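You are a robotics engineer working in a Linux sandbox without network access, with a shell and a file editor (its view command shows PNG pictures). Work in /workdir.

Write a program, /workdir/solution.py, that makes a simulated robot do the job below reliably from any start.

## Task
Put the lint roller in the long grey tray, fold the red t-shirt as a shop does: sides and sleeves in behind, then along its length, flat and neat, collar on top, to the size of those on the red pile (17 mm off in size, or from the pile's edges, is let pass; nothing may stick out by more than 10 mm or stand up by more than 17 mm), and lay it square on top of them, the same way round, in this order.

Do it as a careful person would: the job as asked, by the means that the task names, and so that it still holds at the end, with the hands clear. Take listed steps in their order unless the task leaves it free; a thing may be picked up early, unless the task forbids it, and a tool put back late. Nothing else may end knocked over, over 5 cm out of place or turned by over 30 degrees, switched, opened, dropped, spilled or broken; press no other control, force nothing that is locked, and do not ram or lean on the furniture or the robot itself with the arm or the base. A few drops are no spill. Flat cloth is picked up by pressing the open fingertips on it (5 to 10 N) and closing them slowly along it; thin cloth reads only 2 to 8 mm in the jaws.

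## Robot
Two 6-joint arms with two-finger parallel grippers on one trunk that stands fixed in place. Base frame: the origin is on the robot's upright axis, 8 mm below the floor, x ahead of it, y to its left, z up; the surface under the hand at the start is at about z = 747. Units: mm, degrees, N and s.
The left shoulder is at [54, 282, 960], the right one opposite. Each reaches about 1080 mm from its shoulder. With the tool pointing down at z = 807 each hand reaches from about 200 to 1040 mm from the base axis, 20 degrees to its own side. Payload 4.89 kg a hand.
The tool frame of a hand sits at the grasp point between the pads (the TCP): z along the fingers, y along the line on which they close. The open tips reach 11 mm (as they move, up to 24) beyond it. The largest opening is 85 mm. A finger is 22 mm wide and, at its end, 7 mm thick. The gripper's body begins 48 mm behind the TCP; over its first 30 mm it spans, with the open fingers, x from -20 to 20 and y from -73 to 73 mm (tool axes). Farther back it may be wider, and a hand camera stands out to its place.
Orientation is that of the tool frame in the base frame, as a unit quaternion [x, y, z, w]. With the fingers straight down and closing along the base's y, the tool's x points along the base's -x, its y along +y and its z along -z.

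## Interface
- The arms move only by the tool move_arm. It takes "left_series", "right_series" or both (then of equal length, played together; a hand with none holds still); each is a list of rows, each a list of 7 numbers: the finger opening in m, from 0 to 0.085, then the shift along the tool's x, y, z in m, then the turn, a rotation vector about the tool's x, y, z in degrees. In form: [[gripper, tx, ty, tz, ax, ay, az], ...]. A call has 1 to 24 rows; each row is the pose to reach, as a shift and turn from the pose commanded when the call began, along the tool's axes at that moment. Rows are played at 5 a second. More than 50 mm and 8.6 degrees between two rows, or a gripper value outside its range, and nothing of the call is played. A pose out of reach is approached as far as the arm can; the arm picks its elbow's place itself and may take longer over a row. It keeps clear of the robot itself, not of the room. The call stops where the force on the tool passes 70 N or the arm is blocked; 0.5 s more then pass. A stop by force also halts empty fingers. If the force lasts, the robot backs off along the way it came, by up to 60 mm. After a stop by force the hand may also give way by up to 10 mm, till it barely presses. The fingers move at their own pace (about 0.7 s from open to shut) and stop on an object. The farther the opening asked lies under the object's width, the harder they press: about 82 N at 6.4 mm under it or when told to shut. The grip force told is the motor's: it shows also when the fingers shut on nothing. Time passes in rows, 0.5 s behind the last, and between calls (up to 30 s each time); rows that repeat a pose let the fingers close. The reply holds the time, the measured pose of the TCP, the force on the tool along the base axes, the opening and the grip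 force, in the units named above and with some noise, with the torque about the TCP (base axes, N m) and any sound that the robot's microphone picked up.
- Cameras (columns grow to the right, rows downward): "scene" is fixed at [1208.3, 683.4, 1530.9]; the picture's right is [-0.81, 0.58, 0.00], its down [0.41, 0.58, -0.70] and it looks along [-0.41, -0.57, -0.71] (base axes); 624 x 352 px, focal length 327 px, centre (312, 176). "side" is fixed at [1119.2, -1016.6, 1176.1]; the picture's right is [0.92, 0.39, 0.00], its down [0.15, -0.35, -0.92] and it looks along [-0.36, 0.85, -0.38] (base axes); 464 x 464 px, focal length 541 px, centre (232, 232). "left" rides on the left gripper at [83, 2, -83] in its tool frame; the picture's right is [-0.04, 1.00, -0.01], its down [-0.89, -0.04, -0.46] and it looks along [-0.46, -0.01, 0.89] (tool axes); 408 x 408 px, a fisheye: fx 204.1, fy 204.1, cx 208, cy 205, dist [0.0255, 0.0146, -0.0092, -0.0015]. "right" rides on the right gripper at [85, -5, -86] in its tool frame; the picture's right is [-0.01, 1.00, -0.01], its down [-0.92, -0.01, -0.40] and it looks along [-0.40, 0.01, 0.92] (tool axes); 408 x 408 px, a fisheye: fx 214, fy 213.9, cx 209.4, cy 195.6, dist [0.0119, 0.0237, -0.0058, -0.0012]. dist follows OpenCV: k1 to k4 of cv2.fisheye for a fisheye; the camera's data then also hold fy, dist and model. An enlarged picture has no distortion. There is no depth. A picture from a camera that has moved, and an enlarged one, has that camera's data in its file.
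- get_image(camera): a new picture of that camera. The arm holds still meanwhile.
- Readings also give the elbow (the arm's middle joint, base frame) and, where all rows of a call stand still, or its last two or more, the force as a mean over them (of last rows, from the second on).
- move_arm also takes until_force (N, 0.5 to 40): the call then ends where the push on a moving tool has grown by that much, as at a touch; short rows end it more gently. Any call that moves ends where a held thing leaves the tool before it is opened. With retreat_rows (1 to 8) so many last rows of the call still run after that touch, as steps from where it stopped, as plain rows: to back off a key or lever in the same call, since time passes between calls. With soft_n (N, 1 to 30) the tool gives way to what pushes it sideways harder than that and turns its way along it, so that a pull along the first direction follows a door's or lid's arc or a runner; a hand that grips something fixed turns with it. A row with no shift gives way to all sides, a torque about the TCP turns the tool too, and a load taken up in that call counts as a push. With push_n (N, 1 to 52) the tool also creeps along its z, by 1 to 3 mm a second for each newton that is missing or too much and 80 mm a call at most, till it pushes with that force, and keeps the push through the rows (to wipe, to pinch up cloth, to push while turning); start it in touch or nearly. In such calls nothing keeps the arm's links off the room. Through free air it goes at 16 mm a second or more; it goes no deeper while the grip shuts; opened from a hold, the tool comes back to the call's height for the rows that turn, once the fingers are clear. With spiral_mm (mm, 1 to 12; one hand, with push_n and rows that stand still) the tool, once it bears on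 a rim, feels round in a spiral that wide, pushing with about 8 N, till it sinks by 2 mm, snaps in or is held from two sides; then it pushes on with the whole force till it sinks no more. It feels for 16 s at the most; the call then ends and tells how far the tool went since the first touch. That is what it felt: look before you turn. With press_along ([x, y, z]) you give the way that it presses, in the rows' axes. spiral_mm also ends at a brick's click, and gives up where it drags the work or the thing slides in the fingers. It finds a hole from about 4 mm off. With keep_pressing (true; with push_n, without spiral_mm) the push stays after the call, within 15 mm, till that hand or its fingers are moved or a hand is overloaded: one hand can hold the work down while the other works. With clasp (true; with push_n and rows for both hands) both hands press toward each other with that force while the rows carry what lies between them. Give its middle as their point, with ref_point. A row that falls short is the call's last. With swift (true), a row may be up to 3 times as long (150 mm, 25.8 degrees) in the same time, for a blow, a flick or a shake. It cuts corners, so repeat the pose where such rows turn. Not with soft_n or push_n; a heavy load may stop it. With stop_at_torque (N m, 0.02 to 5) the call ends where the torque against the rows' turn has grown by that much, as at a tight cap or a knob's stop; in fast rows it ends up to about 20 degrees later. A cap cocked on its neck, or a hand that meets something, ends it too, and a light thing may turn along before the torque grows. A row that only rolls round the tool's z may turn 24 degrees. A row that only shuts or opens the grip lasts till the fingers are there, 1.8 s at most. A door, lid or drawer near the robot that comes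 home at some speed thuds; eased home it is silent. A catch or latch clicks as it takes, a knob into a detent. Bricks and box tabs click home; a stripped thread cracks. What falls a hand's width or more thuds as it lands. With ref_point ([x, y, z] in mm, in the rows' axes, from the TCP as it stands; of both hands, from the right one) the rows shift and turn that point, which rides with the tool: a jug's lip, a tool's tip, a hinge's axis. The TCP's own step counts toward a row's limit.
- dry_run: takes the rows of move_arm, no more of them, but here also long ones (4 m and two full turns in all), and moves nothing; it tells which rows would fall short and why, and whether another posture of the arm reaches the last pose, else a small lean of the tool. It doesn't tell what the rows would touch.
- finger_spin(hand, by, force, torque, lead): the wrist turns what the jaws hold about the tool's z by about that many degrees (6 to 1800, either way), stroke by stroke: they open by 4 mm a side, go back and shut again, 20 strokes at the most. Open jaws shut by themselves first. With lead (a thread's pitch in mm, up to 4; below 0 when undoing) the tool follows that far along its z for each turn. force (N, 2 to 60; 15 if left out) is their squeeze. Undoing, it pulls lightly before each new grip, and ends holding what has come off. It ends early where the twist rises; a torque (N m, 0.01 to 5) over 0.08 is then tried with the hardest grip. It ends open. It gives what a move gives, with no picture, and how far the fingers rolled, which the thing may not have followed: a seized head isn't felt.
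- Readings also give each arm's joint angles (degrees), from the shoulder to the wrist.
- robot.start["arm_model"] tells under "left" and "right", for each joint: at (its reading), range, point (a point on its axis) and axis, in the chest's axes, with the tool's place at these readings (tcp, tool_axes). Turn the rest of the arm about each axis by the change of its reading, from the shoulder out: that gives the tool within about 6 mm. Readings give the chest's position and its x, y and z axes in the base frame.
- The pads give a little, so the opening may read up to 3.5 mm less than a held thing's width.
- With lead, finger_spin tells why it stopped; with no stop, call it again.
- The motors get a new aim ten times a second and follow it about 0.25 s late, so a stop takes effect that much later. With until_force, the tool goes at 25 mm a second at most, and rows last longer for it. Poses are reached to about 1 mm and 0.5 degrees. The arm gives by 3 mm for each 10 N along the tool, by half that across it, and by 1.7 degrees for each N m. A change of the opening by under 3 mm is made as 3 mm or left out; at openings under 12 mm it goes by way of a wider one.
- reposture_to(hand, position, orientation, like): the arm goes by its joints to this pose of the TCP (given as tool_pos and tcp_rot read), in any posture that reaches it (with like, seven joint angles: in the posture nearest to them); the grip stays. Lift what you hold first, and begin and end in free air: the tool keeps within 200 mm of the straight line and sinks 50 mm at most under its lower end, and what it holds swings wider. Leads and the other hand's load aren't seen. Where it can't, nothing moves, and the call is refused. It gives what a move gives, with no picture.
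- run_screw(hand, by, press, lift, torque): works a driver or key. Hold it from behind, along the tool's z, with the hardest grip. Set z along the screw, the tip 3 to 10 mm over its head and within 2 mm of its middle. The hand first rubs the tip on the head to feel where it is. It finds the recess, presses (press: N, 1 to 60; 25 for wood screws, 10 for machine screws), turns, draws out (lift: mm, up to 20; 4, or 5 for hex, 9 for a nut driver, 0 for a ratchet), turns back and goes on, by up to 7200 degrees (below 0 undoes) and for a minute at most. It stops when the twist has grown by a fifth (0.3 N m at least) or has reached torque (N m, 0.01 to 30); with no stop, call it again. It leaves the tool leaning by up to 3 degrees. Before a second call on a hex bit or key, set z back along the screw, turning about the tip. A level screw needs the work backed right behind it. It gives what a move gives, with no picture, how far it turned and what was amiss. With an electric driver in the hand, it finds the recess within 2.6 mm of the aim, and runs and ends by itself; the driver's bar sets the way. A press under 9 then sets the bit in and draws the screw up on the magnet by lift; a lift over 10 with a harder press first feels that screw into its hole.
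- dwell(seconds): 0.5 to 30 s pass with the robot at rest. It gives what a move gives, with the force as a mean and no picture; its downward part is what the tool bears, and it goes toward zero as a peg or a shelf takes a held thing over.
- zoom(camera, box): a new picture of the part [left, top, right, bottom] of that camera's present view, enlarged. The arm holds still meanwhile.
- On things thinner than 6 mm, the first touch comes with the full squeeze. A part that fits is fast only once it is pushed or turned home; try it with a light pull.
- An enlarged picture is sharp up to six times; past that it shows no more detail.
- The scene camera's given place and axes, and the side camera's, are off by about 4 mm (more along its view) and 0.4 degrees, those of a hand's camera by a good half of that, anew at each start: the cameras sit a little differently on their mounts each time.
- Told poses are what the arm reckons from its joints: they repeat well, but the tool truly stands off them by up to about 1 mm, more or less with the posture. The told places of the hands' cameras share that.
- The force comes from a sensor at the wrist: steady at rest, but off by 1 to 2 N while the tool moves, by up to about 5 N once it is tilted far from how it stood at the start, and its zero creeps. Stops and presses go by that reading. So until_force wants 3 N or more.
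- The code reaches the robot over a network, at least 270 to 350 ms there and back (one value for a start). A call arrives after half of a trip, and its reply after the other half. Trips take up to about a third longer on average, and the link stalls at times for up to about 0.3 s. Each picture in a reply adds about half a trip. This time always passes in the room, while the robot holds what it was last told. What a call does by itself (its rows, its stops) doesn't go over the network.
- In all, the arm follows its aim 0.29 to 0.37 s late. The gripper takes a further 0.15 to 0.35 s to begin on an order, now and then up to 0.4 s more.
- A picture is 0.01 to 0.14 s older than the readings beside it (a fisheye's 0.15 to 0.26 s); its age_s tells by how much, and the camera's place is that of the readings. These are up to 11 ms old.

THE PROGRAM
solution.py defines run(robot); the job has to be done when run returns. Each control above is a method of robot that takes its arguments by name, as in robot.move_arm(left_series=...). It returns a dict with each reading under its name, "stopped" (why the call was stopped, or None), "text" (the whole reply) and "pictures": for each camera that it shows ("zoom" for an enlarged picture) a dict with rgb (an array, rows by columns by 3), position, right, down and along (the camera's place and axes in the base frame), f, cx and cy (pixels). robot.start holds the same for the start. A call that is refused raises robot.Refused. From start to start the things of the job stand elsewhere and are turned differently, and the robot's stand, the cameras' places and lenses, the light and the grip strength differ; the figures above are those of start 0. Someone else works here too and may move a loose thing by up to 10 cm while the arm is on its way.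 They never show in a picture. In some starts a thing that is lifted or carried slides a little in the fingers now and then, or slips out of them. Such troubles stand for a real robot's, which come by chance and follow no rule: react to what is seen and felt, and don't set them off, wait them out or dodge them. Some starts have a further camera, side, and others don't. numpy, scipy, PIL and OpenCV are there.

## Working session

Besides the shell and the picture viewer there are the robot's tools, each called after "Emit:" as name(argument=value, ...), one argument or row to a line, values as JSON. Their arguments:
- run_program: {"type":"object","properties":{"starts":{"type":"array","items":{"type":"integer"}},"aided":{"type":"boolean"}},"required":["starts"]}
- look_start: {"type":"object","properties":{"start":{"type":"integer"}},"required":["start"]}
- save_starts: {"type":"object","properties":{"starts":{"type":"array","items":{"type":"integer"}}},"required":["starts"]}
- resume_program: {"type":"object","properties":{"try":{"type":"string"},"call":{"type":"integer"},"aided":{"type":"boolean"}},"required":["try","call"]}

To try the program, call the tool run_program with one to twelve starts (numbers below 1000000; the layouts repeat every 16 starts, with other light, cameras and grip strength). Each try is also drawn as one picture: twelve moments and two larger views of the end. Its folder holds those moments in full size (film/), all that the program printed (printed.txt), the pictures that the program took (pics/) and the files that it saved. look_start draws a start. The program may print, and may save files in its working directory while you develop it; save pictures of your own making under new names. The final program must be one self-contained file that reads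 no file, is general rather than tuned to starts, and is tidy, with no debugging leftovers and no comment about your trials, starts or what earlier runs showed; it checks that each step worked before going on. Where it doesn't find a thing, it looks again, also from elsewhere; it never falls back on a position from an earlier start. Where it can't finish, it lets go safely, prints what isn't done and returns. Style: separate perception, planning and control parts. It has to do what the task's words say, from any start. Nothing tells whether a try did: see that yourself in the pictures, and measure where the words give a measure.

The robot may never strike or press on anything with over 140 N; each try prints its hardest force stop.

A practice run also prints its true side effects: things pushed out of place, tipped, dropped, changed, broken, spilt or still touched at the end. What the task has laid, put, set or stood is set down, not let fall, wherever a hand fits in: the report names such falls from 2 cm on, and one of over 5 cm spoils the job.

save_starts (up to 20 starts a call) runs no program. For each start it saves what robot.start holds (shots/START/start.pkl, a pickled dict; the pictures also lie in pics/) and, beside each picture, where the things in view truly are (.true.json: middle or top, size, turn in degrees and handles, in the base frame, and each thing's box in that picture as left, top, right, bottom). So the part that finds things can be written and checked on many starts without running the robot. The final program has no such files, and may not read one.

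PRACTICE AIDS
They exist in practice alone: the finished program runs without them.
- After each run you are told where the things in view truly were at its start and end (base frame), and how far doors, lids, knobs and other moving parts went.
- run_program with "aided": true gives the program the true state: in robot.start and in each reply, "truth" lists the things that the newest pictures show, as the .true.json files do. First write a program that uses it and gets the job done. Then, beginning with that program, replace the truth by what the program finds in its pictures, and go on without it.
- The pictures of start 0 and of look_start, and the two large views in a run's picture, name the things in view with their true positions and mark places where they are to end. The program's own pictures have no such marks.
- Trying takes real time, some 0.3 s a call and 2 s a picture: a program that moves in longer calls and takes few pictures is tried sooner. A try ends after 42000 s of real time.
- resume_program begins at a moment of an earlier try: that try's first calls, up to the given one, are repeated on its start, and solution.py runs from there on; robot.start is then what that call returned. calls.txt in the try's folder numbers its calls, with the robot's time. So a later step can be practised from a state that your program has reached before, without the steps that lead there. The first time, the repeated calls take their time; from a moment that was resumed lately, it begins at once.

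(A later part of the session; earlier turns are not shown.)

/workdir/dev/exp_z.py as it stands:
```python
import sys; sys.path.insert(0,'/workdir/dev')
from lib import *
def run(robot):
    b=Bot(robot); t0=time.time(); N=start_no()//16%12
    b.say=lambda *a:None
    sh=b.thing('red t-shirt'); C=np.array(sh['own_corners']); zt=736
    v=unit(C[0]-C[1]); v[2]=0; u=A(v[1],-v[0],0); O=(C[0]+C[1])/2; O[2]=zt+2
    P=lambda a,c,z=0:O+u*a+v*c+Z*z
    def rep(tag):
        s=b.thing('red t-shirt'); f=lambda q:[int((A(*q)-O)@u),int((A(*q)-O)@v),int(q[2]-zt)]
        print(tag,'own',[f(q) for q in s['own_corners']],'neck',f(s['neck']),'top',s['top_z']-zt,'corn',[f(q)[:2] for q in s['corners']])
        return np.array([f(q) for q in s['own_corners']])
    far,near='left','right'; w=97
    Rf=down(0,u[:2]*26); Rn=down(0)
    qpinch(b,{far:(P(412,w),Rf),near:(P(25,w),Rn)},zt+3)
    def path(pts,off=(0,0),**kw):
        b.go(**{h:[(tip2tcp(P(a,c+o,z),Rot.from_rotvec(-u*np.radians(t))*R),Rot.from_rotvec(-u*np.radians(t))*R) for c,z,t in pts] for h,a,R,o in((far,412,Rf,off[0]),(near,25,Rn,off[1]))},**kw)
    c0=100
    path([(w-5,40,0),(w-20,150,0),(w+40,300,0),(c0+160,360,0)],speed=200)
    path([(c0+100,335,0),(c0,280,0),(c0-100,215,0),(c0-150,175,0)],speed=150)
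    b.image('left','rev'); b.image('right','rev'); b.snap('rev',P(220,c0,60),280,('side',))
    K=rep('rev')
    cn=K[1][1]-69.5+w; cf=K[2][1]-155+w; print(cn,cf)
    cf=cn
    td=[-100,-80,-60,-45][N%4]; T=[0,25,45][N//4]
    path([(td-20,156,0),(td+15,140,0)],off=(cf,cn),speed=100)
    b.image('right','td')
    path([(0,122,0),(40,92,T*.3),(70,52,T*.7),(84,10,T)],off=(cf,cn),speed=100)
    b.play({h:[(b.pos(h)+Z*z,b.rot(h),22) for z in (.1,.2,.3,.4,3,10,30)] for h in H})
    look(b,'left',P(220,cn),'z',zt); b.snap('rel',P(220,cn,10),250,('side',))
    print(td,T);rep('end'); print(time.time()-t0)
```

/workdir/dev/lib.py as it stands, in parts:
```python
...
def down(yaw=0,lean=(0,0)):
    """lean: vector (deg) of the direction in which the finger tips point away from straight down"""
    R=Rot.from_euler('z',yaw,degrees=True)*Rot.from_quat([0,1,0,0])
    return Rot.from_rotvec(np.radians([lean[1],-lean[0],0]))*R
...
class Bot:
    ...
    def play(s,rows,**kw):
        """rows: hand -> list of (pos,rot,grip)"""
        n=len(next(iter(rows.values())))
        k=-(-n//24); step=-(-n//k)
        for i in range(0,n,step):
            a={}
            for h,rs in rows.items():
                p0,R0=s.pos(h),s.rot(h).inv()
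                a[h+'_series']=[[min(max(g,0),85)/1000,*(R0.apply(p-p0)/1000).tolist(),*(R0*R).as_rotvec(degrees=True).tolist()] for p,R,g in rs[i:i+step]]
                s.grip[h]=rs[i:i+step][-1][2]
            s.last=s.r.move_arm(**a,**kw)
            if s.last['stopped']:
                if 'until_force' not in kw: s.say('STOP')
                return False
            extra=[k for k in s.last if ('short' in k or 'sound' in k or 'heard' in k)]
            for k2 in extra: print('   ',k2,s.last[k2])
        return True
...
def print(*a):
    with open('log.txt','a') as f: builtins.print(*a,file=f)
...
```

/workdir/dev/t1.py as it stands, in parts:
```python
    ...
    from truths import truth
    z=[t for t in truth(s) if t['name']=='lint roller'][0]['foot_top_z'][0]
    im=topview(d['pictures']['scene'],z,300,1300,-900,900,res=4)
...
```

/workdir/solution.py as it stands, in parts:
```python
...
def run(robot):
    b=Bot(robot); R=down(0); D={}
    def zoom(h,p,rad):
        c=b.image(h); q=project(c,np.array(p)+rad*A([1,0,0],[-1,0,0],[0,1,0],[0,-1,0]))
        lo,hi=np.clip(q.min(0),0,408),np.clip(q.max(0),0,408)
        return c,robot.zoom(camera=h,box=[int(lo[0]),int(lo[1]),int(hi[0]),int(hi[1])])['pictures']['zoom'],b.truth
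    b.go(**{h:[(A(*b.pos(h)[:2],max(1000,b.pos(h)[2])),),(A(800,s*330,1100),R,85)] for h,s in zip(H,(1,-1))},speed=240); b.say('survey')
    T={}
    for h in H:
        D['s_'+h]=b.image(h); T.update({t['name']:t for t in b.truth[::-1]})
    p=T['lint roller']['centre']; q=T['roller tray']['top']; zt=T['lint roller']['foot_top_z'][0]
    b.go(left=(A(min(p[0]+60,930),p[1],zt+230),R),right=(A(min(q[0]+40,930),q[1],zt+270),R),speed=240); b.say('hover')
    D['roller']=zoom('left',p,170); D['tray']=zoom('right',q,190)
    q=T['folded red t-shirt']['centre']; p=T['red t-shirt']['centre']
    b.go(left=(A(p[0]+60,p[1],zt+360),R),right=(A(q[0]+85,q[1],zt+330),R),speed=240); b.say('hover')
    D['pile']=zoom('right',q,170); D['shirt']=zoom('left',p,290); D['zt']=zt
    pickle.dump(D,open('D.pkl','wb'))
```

```bash
cd /workdir; cat runs/009_start203/log.txt runs/009_start192/log.txt runs/009_start197/log.txt; cut -c1-400 runs/009_start203/calls.txt | sed -n 8,11p; python3 - <<E
import pickle,numpy as np
for s in range(20):
    d=pickle.load(open(f'shots/{s}/start.pkl','rb'))
    print(s,*[(np.round(d['pictures'][h]['position']-np.array(d[h+'_tool_pos'])).tolist(),np.round(d['pictures'][h]['right'],1).tolist(),np.round(d['pictures'][h]['along'],2).tolist(),d['pictures'][h]['f']) for h in ('left','right')])
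E
```

```text
[2] survey l:[799.3, 329.9, 1100.3] g85.1 F[-0.1, 0.3, -0.2] r:[799.9, -328.4, 1100.1] g85.1 F[0.6, -0.7, 0.3] 
[5] hover l:[930.5, 305.9, 972.2] g85.1 F[-0.1, 0.4, -0.3] r:[929.7, -488.3, 1013.2] g85.1 F[-0.2, -0.2, 0.4] 
[9] hover l:[901.8, 186.9, 1014.6] g85.1 F[0.2, 0.5, 0.1] r:[847.5, -482.8, 1038.6] g85.1 F[0.5, -0.2, -0.5] 
[2] survey l:[799.8, 330.3, 1100.4] g85.2 F[0.2, 0.3, 0.5] r:[799.7, -330.4, 1100.8] g85.2 F[0.1, 0.5, -0.3] 
[5] hover l:[929.3, 389.9, 976.8] g85.2 F[0.0, -0.2, -0.7] r:[929.6, -478.7, 1017.2] g85.2 F[0.6, 0.5, 0.1] 
[10] hover l:[879.5, 161.6, 1047.4] g85.2 F[0.3, 0.3, -0.2] r:[827.7, -448.2, 1053.1] g85.2 F[-0.1, 0.4, -0.2] 
[2] survey l:[799.5, 331.0, 1099.2] g85.3 F[0.3, 0.3, -0.8] r:[801.0, -328.9, 1099.6] g85.3 F[0.2, -0.3, -0.3] 
[6] hover l:[805.9, 235.6, 961.4] g85.3 F[-0.1, 0.4, -1.0] r:[913.9, -539.0, 1000.9] g85.3 F[-0.1, -0.9, -0.1] 
[10] hover l:[824.0, 26.5, 1048.4] g85.3 F[-0.1, -0.2, -0.2] r:[760.3, -426.4, 1041.9] g85.3 F[-0.2, -0.3, 0.5] 
8 6.8 s zoom
9 9.1 s move_arm
10 9.4 s get_image
11 9.9 s zoom
0 ([-82.0, 2.0, 83.0], [0.0, 1.0, 0.0], [0.46, -0.01, -0.89], 204.1) ([-85.0, -6.0, 87.0], [0.0, 1.0, 0.0], [0.4, 0.01, -0.92], 214.0)
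1 ([-83.0, -6.0, 86.0], [0.1, 1.0, 0.1], [0.49, 0.04, -0.87], 195.5) ([-80.0, 5.0, 88.0], [-0.1, 1.0, 0.0], [0.47, 0.06, -0.88], 193.2)
2 ([-79.0, 1.0, 81.0], [0.1, 1.0, -0.0], [0.43, -0.06, -0.9], 206.8) ([-84.0, -6.0, 84.0], [0.0, 1.0, 0.0], [0.37, 0.02, -0.93], 213.3)
3 ([-80.0, -0.0, 84.0], [-0.0, 1.0, -0.0], [0.36, -0.04, -0.93], 211.2) ([-84.0, -5.0, 85.0], [0.1, 1.0, 0.0], [0.42, -0.02, -0.91], 216.7)
4 ([-76.0, 4.0, 87.0], [-0.0, 1.0, -0.1], [0.44, -0.07, -0.89], 204.1) ([-78.0, 1.0, 84.0], [0.1, 1.0, 0.1], [0.42, 0.02, -0.91], 204.4)
5 ([-82.0, -6.0, 81.0], [-0.0, 1.0, -0.1], [0.47, -0.07, -0.88], 209.1) ([-74.0, -0.0, 84.0], [-0.0, 1.0, -0.1], [0.44, -0.06, -0.89], 213.1)
6 ([-79.0, 3.0, 85.0], [0.1, 1.0, 0.0], [0.47, 0.0, -0.88], 212.1) ([-79.0, 0.0, 84.0], [0.0, 1.0, 0.0], [0.39, 0.03, -0.92], 196.1)
7 ([-79.0, 4.0, 81.0], [0.1, 1.0, 0.0], [0.42, 0.02, -0.91], 209.5) ([-80.0, -6.0, 85.0], [0.0, 1.0, 0.1], [0.48, 0.05, -0.88], 183.2)
8 ([-76.0, 5.0, 86.0], [0.1, 1.0, -0.0], [0.44, -0.04, -0.9], 193.6) ([-78.0, 0.0, 86.0], [0.1, 1.0, -0.0], [0.35, -0.06, -0.93], 196.2)
9 ([-84.0, 0.0, 86.0], [-0.1, 1.0, -0.0], [0.48, -0.01, -0.88], 194.9) ([-75.0, -2.0, 83.0], [-0.0, 1.0, 0.0], [0.35, 0.06, -0.93], 190.6)
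10 ([-76.0, 0.0, 83.0], [0.1, 1.0, 0.0], [0.36, 0.02, -0.93], 208.8) ([-78.0, -1.0, 83.0], [0.0, 1.0, -0.0], [0.39, -0.01, -0.92], 189.8)
11 ([-82.0, -2.0, 87.0], [-0.1, 1.0, -0.0], [0.44, 0.0, -0.9], 204.8) ([-81.0, 4.0, 83.0], [0.1, 1.0, 0.0], [0.4, 0.01, -0.92], 199.2)
12 ([-79.0, 2.0, 81.0], [-0.0, 1.0, 0.1], [0.44, 0.06, -0.9], 206.8) ([-76.0, -4.0, 84.0], [0.0, 1.0, 0.0], [0.41, 0.04, -0.91], 194.2)
13 ([-78.0, -4.0, 83.0], [0.0, 1.0, 0.0], [0.49, -0.02, -0.87], 205.2) ([-77.0, -6.0, 86.0], [-0.1, 1.0, -0.1], [0.35, -0.05, -0.93], 203.3)
14 ([-80.0, 2.0, 85.0], [-0.1, 1.0, 0.0], [0.44, 0.06, -0.89], 211.4) ([-82.0, -6.0, 82.0], [0.0, 1.0, -0.0], [0.45, -0.04, -0.89], 204.5)
15 ([-83.0, 4.0, 84.0], [-0.1, 1.0, 0.0], [0.41, 0.06, -0.91], 196.7) ([-83.0, 4.0, 83.0], [-0.0, 1.0, -0.0], [0.44, -0.03, -0.9], 219.4)
16 ([-77.0, -4.0, 84.0], [0.1, 1.0, 0.0], [0.39, 0.01, -0.92], 215.3) ([-85.0, 5.0, 87.0], [-0.0, 1.0, -0.0], [0.35, 0.01, -0.94], 213.9)
17 ([-73.0, -1.0, 81.0], [0.0, 1.0, -0.1], [0.42, -0.07, -0.91], 196.4) ([-81.0, 2.0, 83.0], [0.1, 1.0, -0.0], [0.43, -0.04, -0.9], 195.4)
18 ([-82.0, 6.0, 85.0], [-0.1, 1.0, -0.1], [0.42, -0.03, -0.91], 201.3) ([-83.0, -2.0, 83.0], [-0.1, 1.0, -0.1], [0.45, -0.03, -0.89], 215.0)
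19 ([-81.0, 2.0, 82.0], [-0.1, 1.0, -0.0], [0.4, -0.01, -0.92], 214.3) ([-80.0, 5.0, 86.0], [0.0, 1.0, -0.0], [0.46, -0.0, -0.89], 209.6)
```

```bash
cd /workdir; cat > dev/core.py <<'E'
"""Puts the lint roller in the tray, shop-folds the red t-shirt and lays it on the red pile.

Lengths are in mm, angles in degrees and forces in N, all in the robot's base frame.
"""
import itertools
from typing import NamedTuple

import cv2
import numpy as np
from scipy import ndimage
from scipy.spatial import cKDTree
from scipy.spatial.transform import Rotation, Slerp

SIDE = {'left': 1, 'right': -1}
OTHER = {'left': 'right', 'right': 'left'}
UP = np.array([0.0, 0.0, 1.0])


class Trouble(Exception):
    """A step did not work."""


class Slipped(Trouble):
    """What a hand held has left it."""


def wrap(angle):
    return (angle + 180) % 360 - 180


def heading(vector):
    return np.degrees(np.arctan2(vector[1], vector[0]))


class Frame(NamedTuple):
    """A place on a level surface: u runs along its yaw, v to the left of that."""
    x: float
    y: float
    z: float
    yaw: float = 0.0

    @property
    def u(self):
        return np.array([np.cos(np.radians(self.yaw)), np.sin(np.radians(self.yaw)), 0.0])

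    @property
    def v(self):
        return np.cross(UP, self.u)

    def at(self, u=0.0, v=0.0, height=0.0):
        return np.array(self[:3]) + np.multiply.outer(u, self.u) + np.multiply.outer(v, self.v) + height * UP

    def local(self, points):
        offsets = np.asarray(points)[..., :2] - self[:2]
        return offsets @ self.u[:2], offsets @ self.v[:2]

    def moved(self, u=0.0, v=0.0, turn=0.0):
        return Frame(*self.at(u, v), wrap(self.yaw + turn))

    def distance(self, other):
        return np.hypot(self.x - other[0], self.y - other[1])


# ----------------------------------------------------------------------------------------------
# Perception
# ----------------------------------------------------------------------------------------------

class Box(NamedTuple):
    """A thing's footprint about its middle; `whole` tells that all of it was seen."""
    frame: Frame
    length: float
    width: float
    whole: bool = True


class Folded(NamedTuple):
    """Folded cloth about its middle, u toward the collar, with its widths from end to end."""
    frame: Frame
    length: float
    widths: np.ndarray
    sticks_out: float
    whole: bool

    @property
    def width(self):
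        return np.median(self.widths)


class Shirt(NamedTuple):
    """The open shirt about its middle, and the points of its outline."""
    frame: Frame
    outline: np.ndarray
    whole: bool


# Left half of the shirt's cut, as (u, v) from the middle of the hem round to the middle of the neck.
CUT = np.array([(0, 0), (0, 166), (263, 167), (250, 205), (339, 262), (402, 160), (437, 70), (450, 54),
                (441, 38), (436, 0)], float)
CUT_MIDDLE = 233


def project(camera, points):
    """Pixels at which a camera sees points; far outside the picture where it cannot see them."""
    rays = np.asarray(points, float) - camera['position']
    x, y, z = rays @ camera['right'], rays @ camera['down'], rays @ camera['along']
    if camera.get('model') == 'fisheye':
        radius = np.hypot(x, y) + 1e-9
        angle = np.arctan2(radius, z)
        bent = angle * np.polyval([*camera['dist'][::-1], 1], angle ** 2)
        scale = np.where(angle < 1.2, bent / radius, 1e3)
    else:
        scale = np.where(z > 1, 1 / np.maximum(z, 1), 1e3)
    return np.stack([camera['cx'] + camera['f'] * x * scale,
                     camera['cy'] + camera.get('fy', camera['f']) * y * scale], -1)


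class TopView:
    """A picture redrawn on a level plane, with the table's colour taken as white."""

    def __init__(self, camera, frame, half_length, half_width, step=1.0):
        self.z, self.step = frame.z, step
        u, v = np.meshgrid(np.arange(-half_length, half_length, step),
                           np.arange(-half_width, half_width, step), indexing='ij')
        places = frame.at(u, v)
        self.xy = places[..., :2]
        pixels = project(camera, places).astype(np.float32) - 0.5
        self.seen = ((pixels >= 0) & (pixels <= np.array(camera['rgb'].shape[1::-1]) - 1)).all(-1)
        rgb = cv2.remap(camera['rgb'].astype(np.float32), pixels, None, cv2.INTER_LINEAR,
                        borderMode=cv2.BORDER_REPLICATE)
        rgb = cv2.GaussianBlur(rgb, (0, 0), 1.0)
        colours = rgb[self.seen] if self.seen.any() else rgb[0]
        paleness = colours.min(-1)
        white = np.median(colours[paleness >= np.percentile(paleness, 65)], 0)
        self.r, self.g, self.b = np.moveaxis(rgb / np.maximum(white, 1), -1, 0)
        self.light = (self.r + self.g + self.b) / 3
        self.redness = (self.r - self.g) / (self.r + self.g + 0.06)
        self.blueness = (self.b - self.r) / (self.b + self.r + 0.06)

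    @property
    def red(self):
        return self.seen & (self.redness > 0.24) & (self.r - self.g > 1.6 * (self.g - self.b))

    @property
    def blue(self):
        return self.seen & (self.blueness > 0.2) & (self.b > 0.3)

    def grey(self, lightest):
        black = ndimage.binary_opening(self.light < 0.17, iterations=round(6 / self.step))
        return (self.seen & (self.light < lightest) & (abs(self.blueness) < 0.16)
                & ~ndimage.binary_dilation(black, iterations=3))

    def blobs(self, mask, least_area, mend=0.0, trim=0.0):
        """The mask's patches, filled in, each with whether it lies wholly in view."""
        mask = mask.astype(np.uint8)
        for operation, size in ((cv2.MORPH_OPEN, trim), (cv2.MORPH_CLOSE, mend)):
            size = round(size / self.step) | 1
            mask = cv2.morphologyEx(mask, operation, cv2.getStructuringElement(cv2.MORPH_ELLIPSE, (size, size)))
        labels, _ = ndimage.label(ndimage.binary_fill_holes(mask))
        rim = ~ndimage.binary_erosion(self.seen, iterations=2)
        areas = np.bincount(labels.ravel())[1:] * self.step ** 2
        for label in np.flatnonzero(areas >= least_area) + 1:
            blob = labels == label
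            yield blob, not (blob & rim).any()

    def within(self, frame, half_length, half_width):
        u, v = frame.local(self.xy)
        return self.seen & (abs(u) < half_length) & (abs(v) < half_width)


def table_height(first, second, around):
    """The height at which two cameras agree on where the flat red cloth lies."""
    def mismatch(z):
        views = [TopView(camera, around._replace(z=z), 300, 330, 3.0) for camera in (first, second)]
        both = np.logical_and(*[view.seen & (view.r > 0.25) for view in views])
        return np.mean((views[0].red ^ views[1].red)[both])

    coarse = min(around.z + np.arange(-36, 37, 6.0), key=mismatch)
    return min(coarse + np.arange(-4, 4.1), key=mismatch) - 3


def roll_likeness(view, frame):
    """How much the stretch about `frame` looks like a pale roll, shaded on both sides."""
    near = view.within(frame, 28, 30)
    if near.sum() * view.step ** 2 < 2500:
        return 0.0
    v = frame.local(view.xy[near])[1]
    profile = ndimage.median(view.g[near], ((v + 30) // 5).astype(int), np.arange(12))
    pale = min(profile[4:8]) > 0.55
    return pale * np.sqrt(np.ptp(profile[:6]) * np.ptp(profile[6:]))


def find_roller(view):
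    """The lint roller by its blue handle; u points from the handle to the roll."""
    best, best_score = None, 0.0
    for blob, whole in view.blobs(view.blue, 900, mend=5, trim=7):
        points = view.xy[blob]
        axis = np.linalg.svd(points - points.mean(0), full_matrices=False)[2][0]
        handle = Frame(*points.mean(0), view.z, heading(axis))
        u = handle.local(points)[0]
        length = np.ptp(u)
        if not (50 < length < 145 and 14 < len(points) * view.step ** 2 / length < 42):
            continue
        for turn in (0, 180):
            middle = handle.moved((u.min() + u.max()) / 2, 0, turn).moved(length / 2)
            score = roll_likeness(view, middle.moved(48)) + 0.01
            if score > best_score:
                best, best_score = Box(middle, 2 * length, 44, whole and length > 80 and score > 0.05), score
    return best


def find_tray(view):
    """The tray as a long grey rectangle; u points to the robot's right."""
    best, best_score = None, 0.0
    for lightest in (0.78, 0.68, 0.58):
        for blob, whole in view.blobs(view.grey(lightest), 7000, mend=7, trim=3):
            points = view.xy[ndimage.binary_opening(blob, iterations=round(8 / view.step))]
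            if len(points) < 10:
                continue
            (x, y), (length, width), yaw = cv2.minAreaRect(points.astype(np.float32))
            if width > length:
                length, width, yaw = width, length, yaw + 90
            filled = len(points) * view.step ** 2 / (length * width)
            whole = whole and length > 215 and filled > 0.88
            if length < 340 and 60 < width < 135 and filled + whole > max(best_score, 0.55):
                best = Box(Frame(x, y, view.z, yaw % 180 - 180), length, width, whole)
                best_score = filled + whole
    return best


def tray_lies_at(view, tray):
    """Whether the tray's rim is where it was, in a picture that the hand and the roller partly hide."""
    half_length, half_width = tray.length / 2, tray.width / 2
    clear = view.seen & ~ndimage.binary_dilation(view.blue, iterations=3)
    clear &= tray.frame.local(view.xy)[0] < -20
    walls = view.within(tray.frame, half_length - 3, half_width - 3)
    walls &= ~view.within(tray.frame, half_length - 13, half_width - 13)
    around = view.within(tray.frame, half_length + 20, half_width + 20)
    around &= ~view.within(tray.frame, half_length + 10, half_width + 10)
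    walls, around = view.r[walls & clear], view.r[around & clear]
    if not (len(walls) and len(around)):
        return False
    dark, pale = np.median(walls), np.median(around)
    between = (dark + pale) / 2
    return dark < 0.75 * pale and np.mean(walls < between) > 0.85 and np.mean(around > between) > 0.85


def find_folded(view, lengths, near):
    """The folded red cloth nearest to `near` whose length lies between `lengths`."""
    found = []
    for blob, whole in view.blobs(view.red, 18000, mend=9, trim=3):
        points = view.xy[blob]
        frame = Frame(*points.mean(0), view.z, (cv2.minAreaRect(points.astype(np.float32))[2] + 45) % 90 - 45)
        for _ in range(3):
            u, v = frame.local(points)
            first, last = np.percentile(u, [0.6, 99.95])
            stations = np.arange(first + 15, last - 40, 8.0)
            edges = np.array([(v[abs(u - at) < 3].min(), v[abs(u - at) < 3].max()) for at in stations])
            if len(stations) < 8:
                break
            slope, offset = np.polyfit(stations, edges.mean(1), 1)
            middle = (first + last) / 2
            frame = frame.moved(middle, offset + slope * middle, np.degrees(np.arctan(slope)))
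        else:
            widths = np.ptp(edges, axis=1) + view.step
            sticks_out = abs(frame.local(points)[1]).max() - np.median(widths) / 2
            if lengths[0] < last - first < lengths[1] and 130 < np.median(widths) < 270:
                found.append(Folded(frame, last - first + 3, widths, sticks_out, whole))
    return min(found, key=lambda cloth: cloth.frame.distance(near), default=None)


def cut_outline(side):
    """Points along one half of the shirt's cut."""
    run = np.r_[0, np.cumsum(np.linalg.norm(np.diff(CUT, axis=0), axis=1))]
    steps = np.arange(0, run[-1], 4.0)
    return np.stack([np.interp(steps, run, CUT[:, 0]), side * np.interp(steps, run, CUT[:, 1])], 1)


def fit_cut(cut, outline, frame, slacks=(30, 15, 8, 4)):
    """Lays points of the cut on an outline; gives the hem's frame and by how much each point misses."""
    tree = cKDTree(outline)
    for slack in np.repeat(slacks, 8):
        misses, nearest = tree.query(frame.at(*cut.T)[:, :2])
        weights = 1 / (1 + (misses / slack) ** 2) ** 2
        source, target = cut @ [1, 1j], outline[nearest] @ [1, 1j]
        source_mean, target_mean = np.average(source, weights=weights), np.average(target, weights=weights)
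        turn = np.angle(np.sum(weights * np.conj(source - source_mean) * (target - target_mean)))
        origin = target_mean - np.exp(1j * turn) * source_mean
        frame = Frame(origin.real, origin.imag, frame.z, np.degrees(turn))
    return frame, tree.query(frame.at(*cut.T)[:, :2])[0]


def find_shirt(view):
    """The open shirt, as the largest red patch with the shirt's cut fitted to it."""
    blob, whole = max(view.blobs(view.red, 85000, mend=5), key=lambda found: found[0].sum(), default=(None, None))
    if blob is None:
        return None
    outline = view.xy[blob & ~ndimage.binary_erosion(blob)]
    cut = np.vstack([cut_outline(side) for side in (1, -1)])
    fits = [fit_cut(cut, outline, Frame(*view.xy[blob].mean(0), view.z, yaw).moved(-CUT_MIDDLE))
            for yaw in range(-180, 180, 20)]
    hem, misses = max(fits, key=lambda fit: np.mean(fit[1] < 5))
    return Shirt(hem.moved(CUT_MIDDLE), outline, np.mean(misses < 6) > (0.4 if whole else 0.6))


# ----------------------------------------------------------------------------------------------
# Planning
# ----------------------------------------------------------------------------------------------

class Pose(NamedTuple):
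    """Where a hand's TCP is, how the tool is turned and how far its fingers are open."""
    tcp: np.ndarray
    rot: Rotation
    grip: float

    def shifted(self, by, grip=None):
        return Pose(self.tcp + by, self.rot, self.grip if grip is None else grip)


ARM_BASE = {hand: np.array([60.0, 420.0 * side, 960.0]) for hand, side in SIDE.items()}
WRIST_BEHIND, WRIST_ASIDE, WRIST_LINK, FULL_STRETCH = 242, 134, 100, 806
OPEN = 85.0
CAMERA_OFFSET = 82      # the hand's camera sits this far beside and behind the TCP
HANDLE_GRIP = 36        # the handle is held this far from the roller's middle
CARRY_HEIGHT = 44       # of the roller's underside
PILE_CLEARANCE = 215    # from the pile's edge to the middle of the folding place

# Side folds: the pinches on the shirt as (u, v); then the way of the fingertips as (across the
# finished strip, height, tilt), out to lay the lower flap and back to lay the body and the other flap.
HEM_PINCH, SHOULDER_PINCH = (25, 88), (412, 85)
SWEEP_OUT = ((175, 370, 0), (115, 345, 0), (15, 290, 0), (-85, 225, 0), (-135, 185, 0))
SWEEP_BACK = ((-111, 162, 0), (-76, 144, 0), (-11, 124, 0), (29, 92, 8), (59, 52, 17), (73, 10, 25))
SHOULDER_LEAD = 12

# Length fold: the pinches on the strip as (u, v), and the way of the fingertips as (u, height, tilt).
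WAIST_PINCH = (205, 58)
FOLD_UP = ((235, 45, 0), (300, 130, 8), (355, 197, 15), (380, 205, 15))
FOLD_DOWN = ((305, 192, 15), (240, 165, 15), (175, 105, 15), (143, 48, 22), (130, 15, 30))
WAIST_LEAN = 10

# Carrying the folded shirt by its side edges: the way in as (along the pile, height, slack, lean).
EDGE_GRIP, EDGE_LEAN, EDGE_OPENING, EDGE_INSET = 0, 18, 44, 0
LANDING = ((45, 95, 10, 45), (35, 55, 10, 45), (14, 28, 5, 50), (0, 14, 0, 55))


def tip_reach(grip):
    """How far the fingertips stand beyond the TCP at an opening."""
    return np.sqrt(57.15 ** 2 - (grip / 2 - 6) ** 2) - 33.15


def pointing_down(yaw):
    """Fingers down and closing across the heading `yaw`, the camera behind them."""
    return Rotation.from_euler('z', yaw, degrees=True) * Rotation.from_quat([0, 1, 0, 0])


def leaned(rot, toward, angle):
    """The tool with its fingers swung toward a level direction."""
    return Rotation.from_rotvec(np.cross(toward, UP) * angle, degrees=True) * rot


def tips_at(point, rot, grip=0.0):
    """The pose that has the shut fingertips at a point."""
    return Pose(point - rot.apply([0, 0, tip_reach(0)]), rot, grip)


def resting_at(point, rot, grip):
    """The pose that has the open fingers about a point, their lowest corner at its height."""
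    x, y, z = rot.as_matrix()[2]
    depth = abs(x) * 10 + abs(y) * (grip / 2 + 6) - z * tip_reach(grip)
    return Pose(np.array([*tips_at(point, rot).tcp[:2], point[2] + depth]), rot, grip)


def reaches(hand, pose):
    along = pose.rot.apply([0, 0, 1])
    wrist = pose.tcp - WRIST_BEHIND * along - ARM_BASE[hand]
    aside = np.degrees(np.arcsin(min(1, WRIST_ASIDE / np.hypot(*wrist[:2]))))
    plane = Frame(0, 0, 0, heading(wrist) + SIDE[hand] * aside)
    link = np.cross(along, plane.v)
    forearm_end = wrist - WRIST_LINK * link / np.linalg.norm(link)
    return np.hypot(forearm_end @ plane.u, forearm_end[2]) < FULL_STRETCH


def leaning_to_reach(hand, point, rot, toward, most=40):
    """Shut fingertips at a point, leaning toward a direction as little as the arm's length allows."""
    for angle in range(0, most + 1, 2):
        pose = tips_at(point, leaned(rot, toward, angle))
        if reaches(hand, pose):
            return pose
    raise Trouble(f'the {hand} hand cannot reach {np.round(point)}')


def viewpoint(hand, frame, height):
    """The hand with its camera at a height over a place, or as near to there as it reaches."""
    pose = Pose(frame.at(CAMERA_OFFSET, 0, height - CAMERA_OFFSET), pointing_down(frame.yaw), OPEN)
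    homeward = Frame(0, 0, 0, heading(ARM_BASE[hand] - pose.tcp)).u
    while not reaches(hand, pose):
        pose = pose.shifted(5 * homeward)
    return pose


def parked(hand, table):
    return Pose(np.array([560.0, 400.0 * SIDE[hand], table + 280]), pointing_down(0), OPEN)


def handle_pose(roller, reverse, height, grip):
    """The hand at the handle of a roller whose frame lies on its support."""
    return tips_at(roller.at(-HANDLE_GRIP, 0, height), pointing_down(roller.yaw + 180 * reverse), grip)


def lies_in(roller, tray):
    u, v = tray.frame.local([roller.frame.at(end * roller.length / 2) for end in (-1, 1)])
    return abs(u).max() < tray.length / 2 and abs(v).max() < tray.width / 2 - 12


def relay_place(shirt, hand, reverse):
    """Where `hand` lays the roller for the other one: on the bare table beside the shirt's body."""
    hem, side = shirt.frame.moved(-CUT_MIDDLE), SIDE[hand]
    place = hem.moved(60, side * 290, side * 90) if reverse else hem.moved(122, side * 220)
    while not reaches(OTHER[hand], handle_pose(place, False, 95, OPEN)):
        place = place._replace(y=place.y - 5 * side)
    return place


def pinch_points(shirt):
    """The side of the shirt that lies flat, and on it the two ends of the line to fold along."""
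    hem = shirt.frame.moved(-CUT_MIDDLE)
    fits = {side: fit_cut(cut_outline(side), shirt.outline, hem, (15, 8, 4)) for side in (1, -1)}
    disorder = {side: np.mean(np.clip(misses - 3, 0, 10)) for side, (_, misses) in fits.items()}
    side = 1 if disorder[1] < disorder[-1] + 0.1 else -1
    cut, points = cut_outline(side), []
    for (u, v), part in ((HEM_PINCH, cut[:, 0] < 240), (SHOULDER_PINCH, cut[:, 0] > 160)):
        points.append(fit_cut(cut[part], shirt.outline, fits[side][0], (4,))[0].at(u, side * v))
    return side, points


def sweep(hand, pinch, strip, u, side, lead, lean):
    """One hand's pinch, lift, way out and way back for the side folds."""
    def pose(frame, along, across, height, tilt):
        rot = leaned(leaned(pointing_down(frame.yaw), frame.u, lean), -side * frame.v, tilt)
        return leaning_to_reach(hand, frame.at(along, side * across, height), rot, -SIDE[hand] * frame.v,
                                20 if height > 100 else 0)

    start = resting_at(pinch.at(), pose(pinch, 0, 0, 55, 0).rot, 30)
    lift = [pose(pinch, 0, -5, 40, 0), pose(pinch, 0, -20, 150, 0), pose(strip, u, 55, 310, 0)]
    out = [pose(strip, u, *step) for step in SWEEP_OUT]
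    back = [pose(strip, u, across + lead, height, tilt) for across, height, tilt in SWEEP_BACK]
    return start, lift + out[:1], out[1:], back


def plan_side_folds(shirt, pile):
    """The strip's frame and each hand's sweep, chosen so that the hands have to lean the least."""
    side, points = pinch_points(shirt)
    hem = shirt.frame.moved(-CUT_MIDDLE)
    pinches = [Frame(*point, hem.yaw) for point in points]
    ends = ((pinches[0], HEM_PINCH[0], 0), (pinches[1], SHOULDER_PINCH[0], SHOULDER_LEAD))
    least_y = pile.frame.y + pile.width / 2 + PILE_CLEARANCE
    strips = [hem.moved(abs(turn), shift, turn) for shift in range(-120, 181, 20) for turn in (-7, 0, 7)]
    strips = sorted((strip for strip in strips if strip.at(200)[1] > least_y),
                    key=lambda strip: abs(strip.at(200)[1] - 40) + 4 * abs(strip.yaw - pile.frame.yaw))
    for leans in ((0, 26), (8, 30), (14, 34), (20, 38), (24, 42)):
        for strip, far in itertools.product(strips[:16], SIDE):
            try:
                return strip, {hand: sweep(hand, pinch, strip, u, side, lead, lean)
                               for hand, (pinch, u, lead), lean in zip((OTHER[far], far), ends, leans)}
            except Trouble:
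                continue
    raise Trouble('the shirt lies out of reach')


def plan_length_fold(strip):
    """Each hand's pinch at the strip's waist, and its ways up and down."""
    hem = strip.frame.moved(-strip.length / 2)
    plans = {}
    for hand, side in SIDE.items():
        rot = leaned(pointing_down(hem.yaw - 90 * side), -side * hem.v, WAIST_LEAN)
        v = side * WAIST_PINCH[1]
        ways = [[leaning_to_reach(hand, hem.at(u, v, height), leaned(rot, hem.u, tilt), hem.u)
                 for u, height, tilt in way] for way in (FOLD_UP, FOLD_DOWN)]
        plans[hand] = (resting_at(hem.at(WAIST_PINCH[0], v, 1), rot, 50), *ways)
    return plans


def plan_carry(packet, pile):
    """Each hand's grip on a side edge of the folded shirt, and its ways up, over and down."""
    half = packet.width / 2 - EDGE_INSET - EDGE_OPENING / 2 * np.cos(np.radians(EDGE_LEAN))
    rise = pile.frame.z - packet.frame.z
    plans = {}
    for hand, side in SIDE.items():
        def pose(frame, along, height, slack, lean):
            rot = leaned(pointing_down(frame.yaw), -side * frame.v, lean)
            point = frame.at(EDGE_GRIP + along, side * (half - slack), height)
            return leaning_to_reach(hand, point, rot, -side * frame.v, 76 - lean)

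        start = resting_at(packet.frame.at(EDGE_GRIP, side * half), pose(packet.frame, 0, 0, 0, EDGE_LEAN).rot,
                           EDGE_OPENING)
        lift = [pose(packet.frame, 0, 40, 10, 32), pose(packet.frame, 0, rise + 95, 10, 45)]
        landing = [pose(pile.frame, *step) for step in LANDING]
        plans[hand] = (start, lift, landing[:1], landing[1:])
    return plans


def stage(plans, index):
    return {hand: plan[index] for hand, plan in plans.items()}


# ----------------------------------------------------------------------------------------------
# Control
# ----------------------------------------------------------------------------------------------

class Arms:
    """Moves the hands through poses in the base frame, and keeps their latest readings."""
    ROWS_PER_SECOND, MOST_ROWS, TURN_RATE = 5, 24, 41.0

    def __init__(self, robot):
        self.robot = robot
        self.reading = robot.start
        self.grip = {hand: min(OPEN, self.gap(hand)) for hand in SIDE}

    def pose(self, hand):
        return Pose(np.array(self.reading[f'{hand}_tool_pos'], float),
                    Rotation.from_quat(self.reading[f'{hand}_tcp_rot']), self.grip[hand])

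    def gap(self, hand):
        return self.reading[f'{hand}_finger_gap']

    def push(self, hand):
        return self.reading[f'{hand}_ft_force'][2]

    def play(self, rows, **options):
        """Plays each hand's poses as rows; tells whether a touch that was asked for ended them."""
        count = len(next(iter(rows.values())))
        for part in np.array_split(np.arange(count), -(-count // self.MOST_ROWS)):
            series = {}
            for hand, poses in rows.items():
                tcp, rot, _ = self.pose(hand)
                series[f'{hand}_series'] = [
                    [poses[i].grip / 1000, *(rot.inv().apply(poses[i].tcp - tcp) / 1000).tolist(),
                     *(rot.inv() * poses[i].rot).as_rotvec(degrees=True).tolist()] for i in part]
                self.grip[hand] = poses[part[-1]].grip
            self.reading = self.robot.move_arm(**series, **options)
            stopped = self.reading['stopped']
            if stopped and 'until_force' in options:
                return True
            if stopped:
                raise Trouble(f'the arm was stopped: {stopped}')
            if any(np.linalg.norm(self.pose(hand).tcp - rows[hand][part[-1]].tcp) > 15 for hand in rows):
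                raise Trouble('a hand fell short of its way')
        return False

    def follow(self, ways, speed=230.0, **options):
        """Moves the hands together, at an even pace, through equally many poses each."""
        ways = {hand: [self.pose(hand), *way] for hand, way in ways.items()}
        legs = np.max([[max(np.linalg.norm(b.tcp - a.tcp) / speed,
                            np.degrees((a.rot.inv() * b.rot).magnitude()) / self.TURN_RATE, 1e-3)
                        for a, b in zip(way, way[1:])] for way in ways.values()], 0)
        times = np.r_[0, np.cumsum(legs)]
        ticks = np.linspace(0, times[-1], int(np.ceil(times[-1] * self.ROWS_PER_SECOND)) + 1)[1:]
        rows = {}
        for hand, way in ways.items():
            tcps = np.stack([np.interp(ticks, times, axis) for axis in np.array([pose.tcp for pose in way]).T], 1)
            rots = Slerp(times, Rotation.concatenate([pose.rot for pose in way]))(ticks)
            rows[hand] = [Pose(tcps[i], rots[i], way[leg].grip) for i, leg in enumerate(np.searchsorted(times, ticks))]
        return self.play(rows, **options)

    def travel(self, goals, clear):
        """Takes empty hands to their goals, keeping the TCP above the height `clear` on the way."""
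        def raised(pose, grip=None):
            return pose.shifted(max(0, clear - pose.tcp[2]) * UP, grip)

        ways = {}
        for hand, goal in goals.items():
            start, end = raised(self.pose(hand)), raised(goal)
            turns = [(pose.rot * pointing_down(0).inv()).as_rotvec() for pose in (start, end)]
            halfway = Pose((start.tcp + end.tcp) / 2, Rotation.from_rotvec(np.mean(turns, 0)) * pointing_down(0),
                           goal.grip)
            ways[hand] = [start, halfway, end, goal]
        self.follow(ways)

    def feel_down(self, hand, depth):
        """Lowers a hand till it touches; gives its fingertips' height, or None if it met nothing."""
        touched = self.follow({hand: [self.pose(hand).shifted(-depth * UP)]}, 22, until_force=4)
        return self.pose(hand).tcp[2] - tip_reach(self.gap(hand)) if touched else None

    def set_grip(self, hand, grip):
        self.grip[hand] = grip
        self.reading = self.robot.move_arm(**{f'{hand}_series': [[grip / 1000, 0, 0, 0, 0, 0, 0]] * 2})

    def pinch(self, poses, press):
        """Presses the open fingertips on cloth and shuts them; gives the gaps that remain."""
        self.follow({hand: [pose.shifted(12 * UP)] for hand, pose in poses.items()})
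        unloaded = {hand: self.push(hand) for hand in poses}
        poses = {hand: pose.shifted(-press * UP) for hand, pose in poses.items()}
        self.play({hand: [pose.shifted(up * UP) for up in (6.5, 2.5, 0.7, 0)] for hand, pose in poses.items()})
        for _ in range(3):
            missing = {hand: 5 - (self.push(hand) - unloaded[hand]) for hand in poses}
            if all(-5 < force < 2.5 for force in missing.values()):
                break
            poses = {hand: pose.shifted(-0.3 * missing[hand] * UP) for hand, pose in poses.items()}
            self.play({hand: [pose] for hand, pose in poses.items()})
        self.play({hand: [self.pose(hand).shifted(up * UP, 0) for up in (0.5, 1.0, 1.5)] for hand in poses})
        return {hand: self.gap(hand) for hand in poses}

    def let_go(self, hands, opening):
        """Opens the fingers a little and draws them back along themselves."""
        self.play({hand: [self.pose(hand).shifted(self.pose(hand).rot.apply([0, 0, -back]), opening)
                          for back in (0.6, 1.2, 1.8, 2.4, 5, 15, 35, 60)] for hand in hands})


class Eyes:
    """Finds things with the cameras, moving the hands to where they see them well."""
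    WORK = Frame(770, 0, 747)
    STATIONS = ((690, 330), (600, 150), (720, 470), (520, 380))

    def __init__(self, robot, arms):
        self.robot, self.arms = robot, arms
        self.table = self.WORK.z

    def picture(self, camera):
        return self.robot.get_image(camera=camera)['pictures'][camera]

    def close_view(self, hand, frame, radius):
        """What the hand's camera shows about a place, enlarged where that adds detail."""
        camera = self.picture(hand)
        size = np.array(camera['rgb'].shape[1::-1])
        corners = project(camera, frame.at(radius * np.array([1, 1, -1, -1, 1, -1, 0, 0]),
                                           radius * np.array([1, -1, 1, -1, 0, 0, 1, -1])))
        low, high = np.clip(corners.min(0), 0, size), np.clip(corners.max(0), 0, size)
        if 20 < min(high - low) and max(high - low) < 0.65 * size[0]:
            camera = self.robot.zoom(camera=hand, box=[int(edge) for edge in (*low, *high)])['pictures']['zoom']
        return TopView(camera, frame, radius, radius)

    def move_over(self, places, height):
        """Brings the cameras of some hands over places; a hand without a place stands aside."""
        goals = {hand: viewpoint(hand, Frame(*places[hand][:2], self.table), height) if hand in places
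                 else parked(hand, self.table) for hand in SIDE}
        self.arms.travel(goals, self.table + 150)

    def survey(self, station):
        self.move_over({hand: (station[0], side * station[1]) for hand, side in SIDE.items()}, 440)
        return [self.picture(hand) for hand in SIDE]

    def spot(self, finder, level, cameras):
        """Roughly where a thing is on the whole table, or None."""
        found = [finder(TopView(camera, self.WORK._replace(z=self.table + level), 380, 690, 2.0)) for camera in cameras]
        ranked = [(not thing.whole, thing.frame.distance(camera['position']), thing.frame)
                  for thing, camera in zip(found, cameras) if thing]
        return min(ranked)[2] if ranked else None

    def hints(self, finder, level, last_seen):
        """Places to look for a thing at: where it was last, then where other views show it."""
        yield last_seen
        for station in self.STATIONS:
            yield self.spot(finder, level, self.survey(station))
        yield self.spot(finder, level, [self.picture('scene')])

    def locate(self, name, finder, last_seen, level, radius, height):
        """A thing measured from right above, its outline taken to lie `level` over the table."""
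        for place in self.hints(finder, level, last_seen):
            for _ in range(3 if place else 0):
                hand = 'left' if place.y > 0 else 'right'
                self.move_over({hand: (place.x - 25, place.y)}, height)
                thing = finder(self.close_view(hand, Frame(place.x, place.y, self.table + level), radius))
                if thing and thing.whole and thing.frame.distance(place) < 50:
                    return thing._replace(frame=thing.frame._replace(z=self.table))
                place = thing.frame if thing else self.spot(finder, level, [self.picture(hand)])
                if place is None:
                    break
        raise Trouble(f'the {name} was not found')


class Job:
    """The steps of the task, each checked before the next begins."""

    def __init__(self, robot):
        self.arms = Arms(robot)
        self.eyes = Eyes(robot, self.arms)
        self.seen = {}
        self.table_felt = False
        self.shirt = self.pile = self.strip = self.packet = None
        # For each thing: its finder, its outline's level, the radius to view and the camera's height.
        self.things = {
            'lint roller': (find_roller, 24, 170, 300),
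            'tray': (find_tray, 22, 185, 340),
            'shirt': (find_shirt, 3, 330, 440),
            'pile': (lambda view: find_folded(view, (180, 300), (640, -1000)), 52, 160, 390),
            'strip': (lambda view: find_folded(view, (370, 490), self.seen['strip']), 8, 290, 420),
            'folded shirt': (lambda view: find_folded(view, (170, 310), self.seen['folded shirt']), 20, 165, 340),
        }

    @property
    def table(self):
        return self.eyes.table

    def locate(self, name):
        finder, *view = self.things[name]
        thing = self.eyes.locate(name, finder, self.seen.get(name), *view)
        self.seen[name] = thing.frame
        return thing

    def look_around(self):
        cameras = self.eyes.survey(Eyes.STATIONS[0])
        self.eyes.table = table_height(*cameras, Eyes.WORK)
        for name in ('lint roller', 'tray', 'shirt', 'pile'):
            self.seen[name] = self.eyes.spot(*self.things[name][:2], cameras)
        self.shirt = self.locate('shirt')

    # The lint roller

    def stow_roller(self):
        tray = self.locate('tray')
        for _ in range(10):
            roller = self.locate('lint roller')
            if lies_in(roller, tray):
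                return
            tray_hand = 'left' if tray.frame.y > 0 else 'right'
            reverse = abs(wrap(roller.frame.yaw + 10 * SIDE[tray_hand])) > 100
            direct = reaches(tray_hand, handle_pose(roller.frame, reverse, 70, OPEN))
            hand = tray_hand if direct else OTHER[tray_hand]
            try:
                if not self.pick_roller(hand, roller.frame, reverse):
                    continue
                if not direct:
                    self.lay_roller(hand, relay_place(self.shirt, hand, reverse), reverse)
                elif not self.roller_to_tray(hand, roller.frame, tray, reverse):
                    tray = self.locate('tray')
            except Slipped:
                self.seen['lint roller'] = Frame(*self.arms.pose(hand).tcp)
                self.arms.set_grip(hand, 50)
                tray = self.locate('tray')
        raise Trouble('the lint roller would not go into the tray')

    def pick_roller(self, hand, roller, reverse):
        """Takes the roller by its handle and lifts it; tells whether the hand has it."""
        arms = self.arms
        arms.travel({hand: handle_pose(roller, reverse, 70, OPEN), OTHER[hand]: parked(OTHER[hand], self.table)},
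                    self.table + 94)
        again = find_roller(TopView(self.eyes.picture(hand), roller._replace(z=self.table + 26), 200, 200))
        if again is None or again.frame.distance(roller) > 15 or abs(wrap(again.frame.yaw - roller.yaw)) > 10:
            return False
        roller = roller.moved(0, roller.local(again.frame.at(-HANDLE_GRIP))[1])
        arms.follow({hand: [handle_pose(roller, reverse, 32, 50)]}, 80)
        support = arms.feel_down(hand, 50)
        if support is not None and abs(support - self.table) < 9 and not self.table_felt:
            self.eyes.table, self.table_felt = support, True
        arms.follow({hand: [arms.pose(hand).shifted(8 * UP)]})
        arms.set_grip(hand, 0)
        held = 12 < arms.gap(hand) < 32
        if not held:
            arms.set_grip(hand, 50)
            arms.follow({hand: [arms.pose(hand).shifted(60 * UP)]})
        else:
            self.carry_roller(hand, [arms.pose(hand).shifted(CARRY_HEIGHT * UP)], 100)
        return held

    def carry_roller(self, hand, way, speed=180):
        try:
            self.arms.follow({hand: way}, speed)
        finally:
            if self.arms.gap(hand) < 10:
                raise Slipped('the lint roller slipped out')

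    def lay_roller(self, hand, place, reverse):
        """Sets the held roller down at a place by touch, and lets go of it."""
        place = place._replace(z=self.table)
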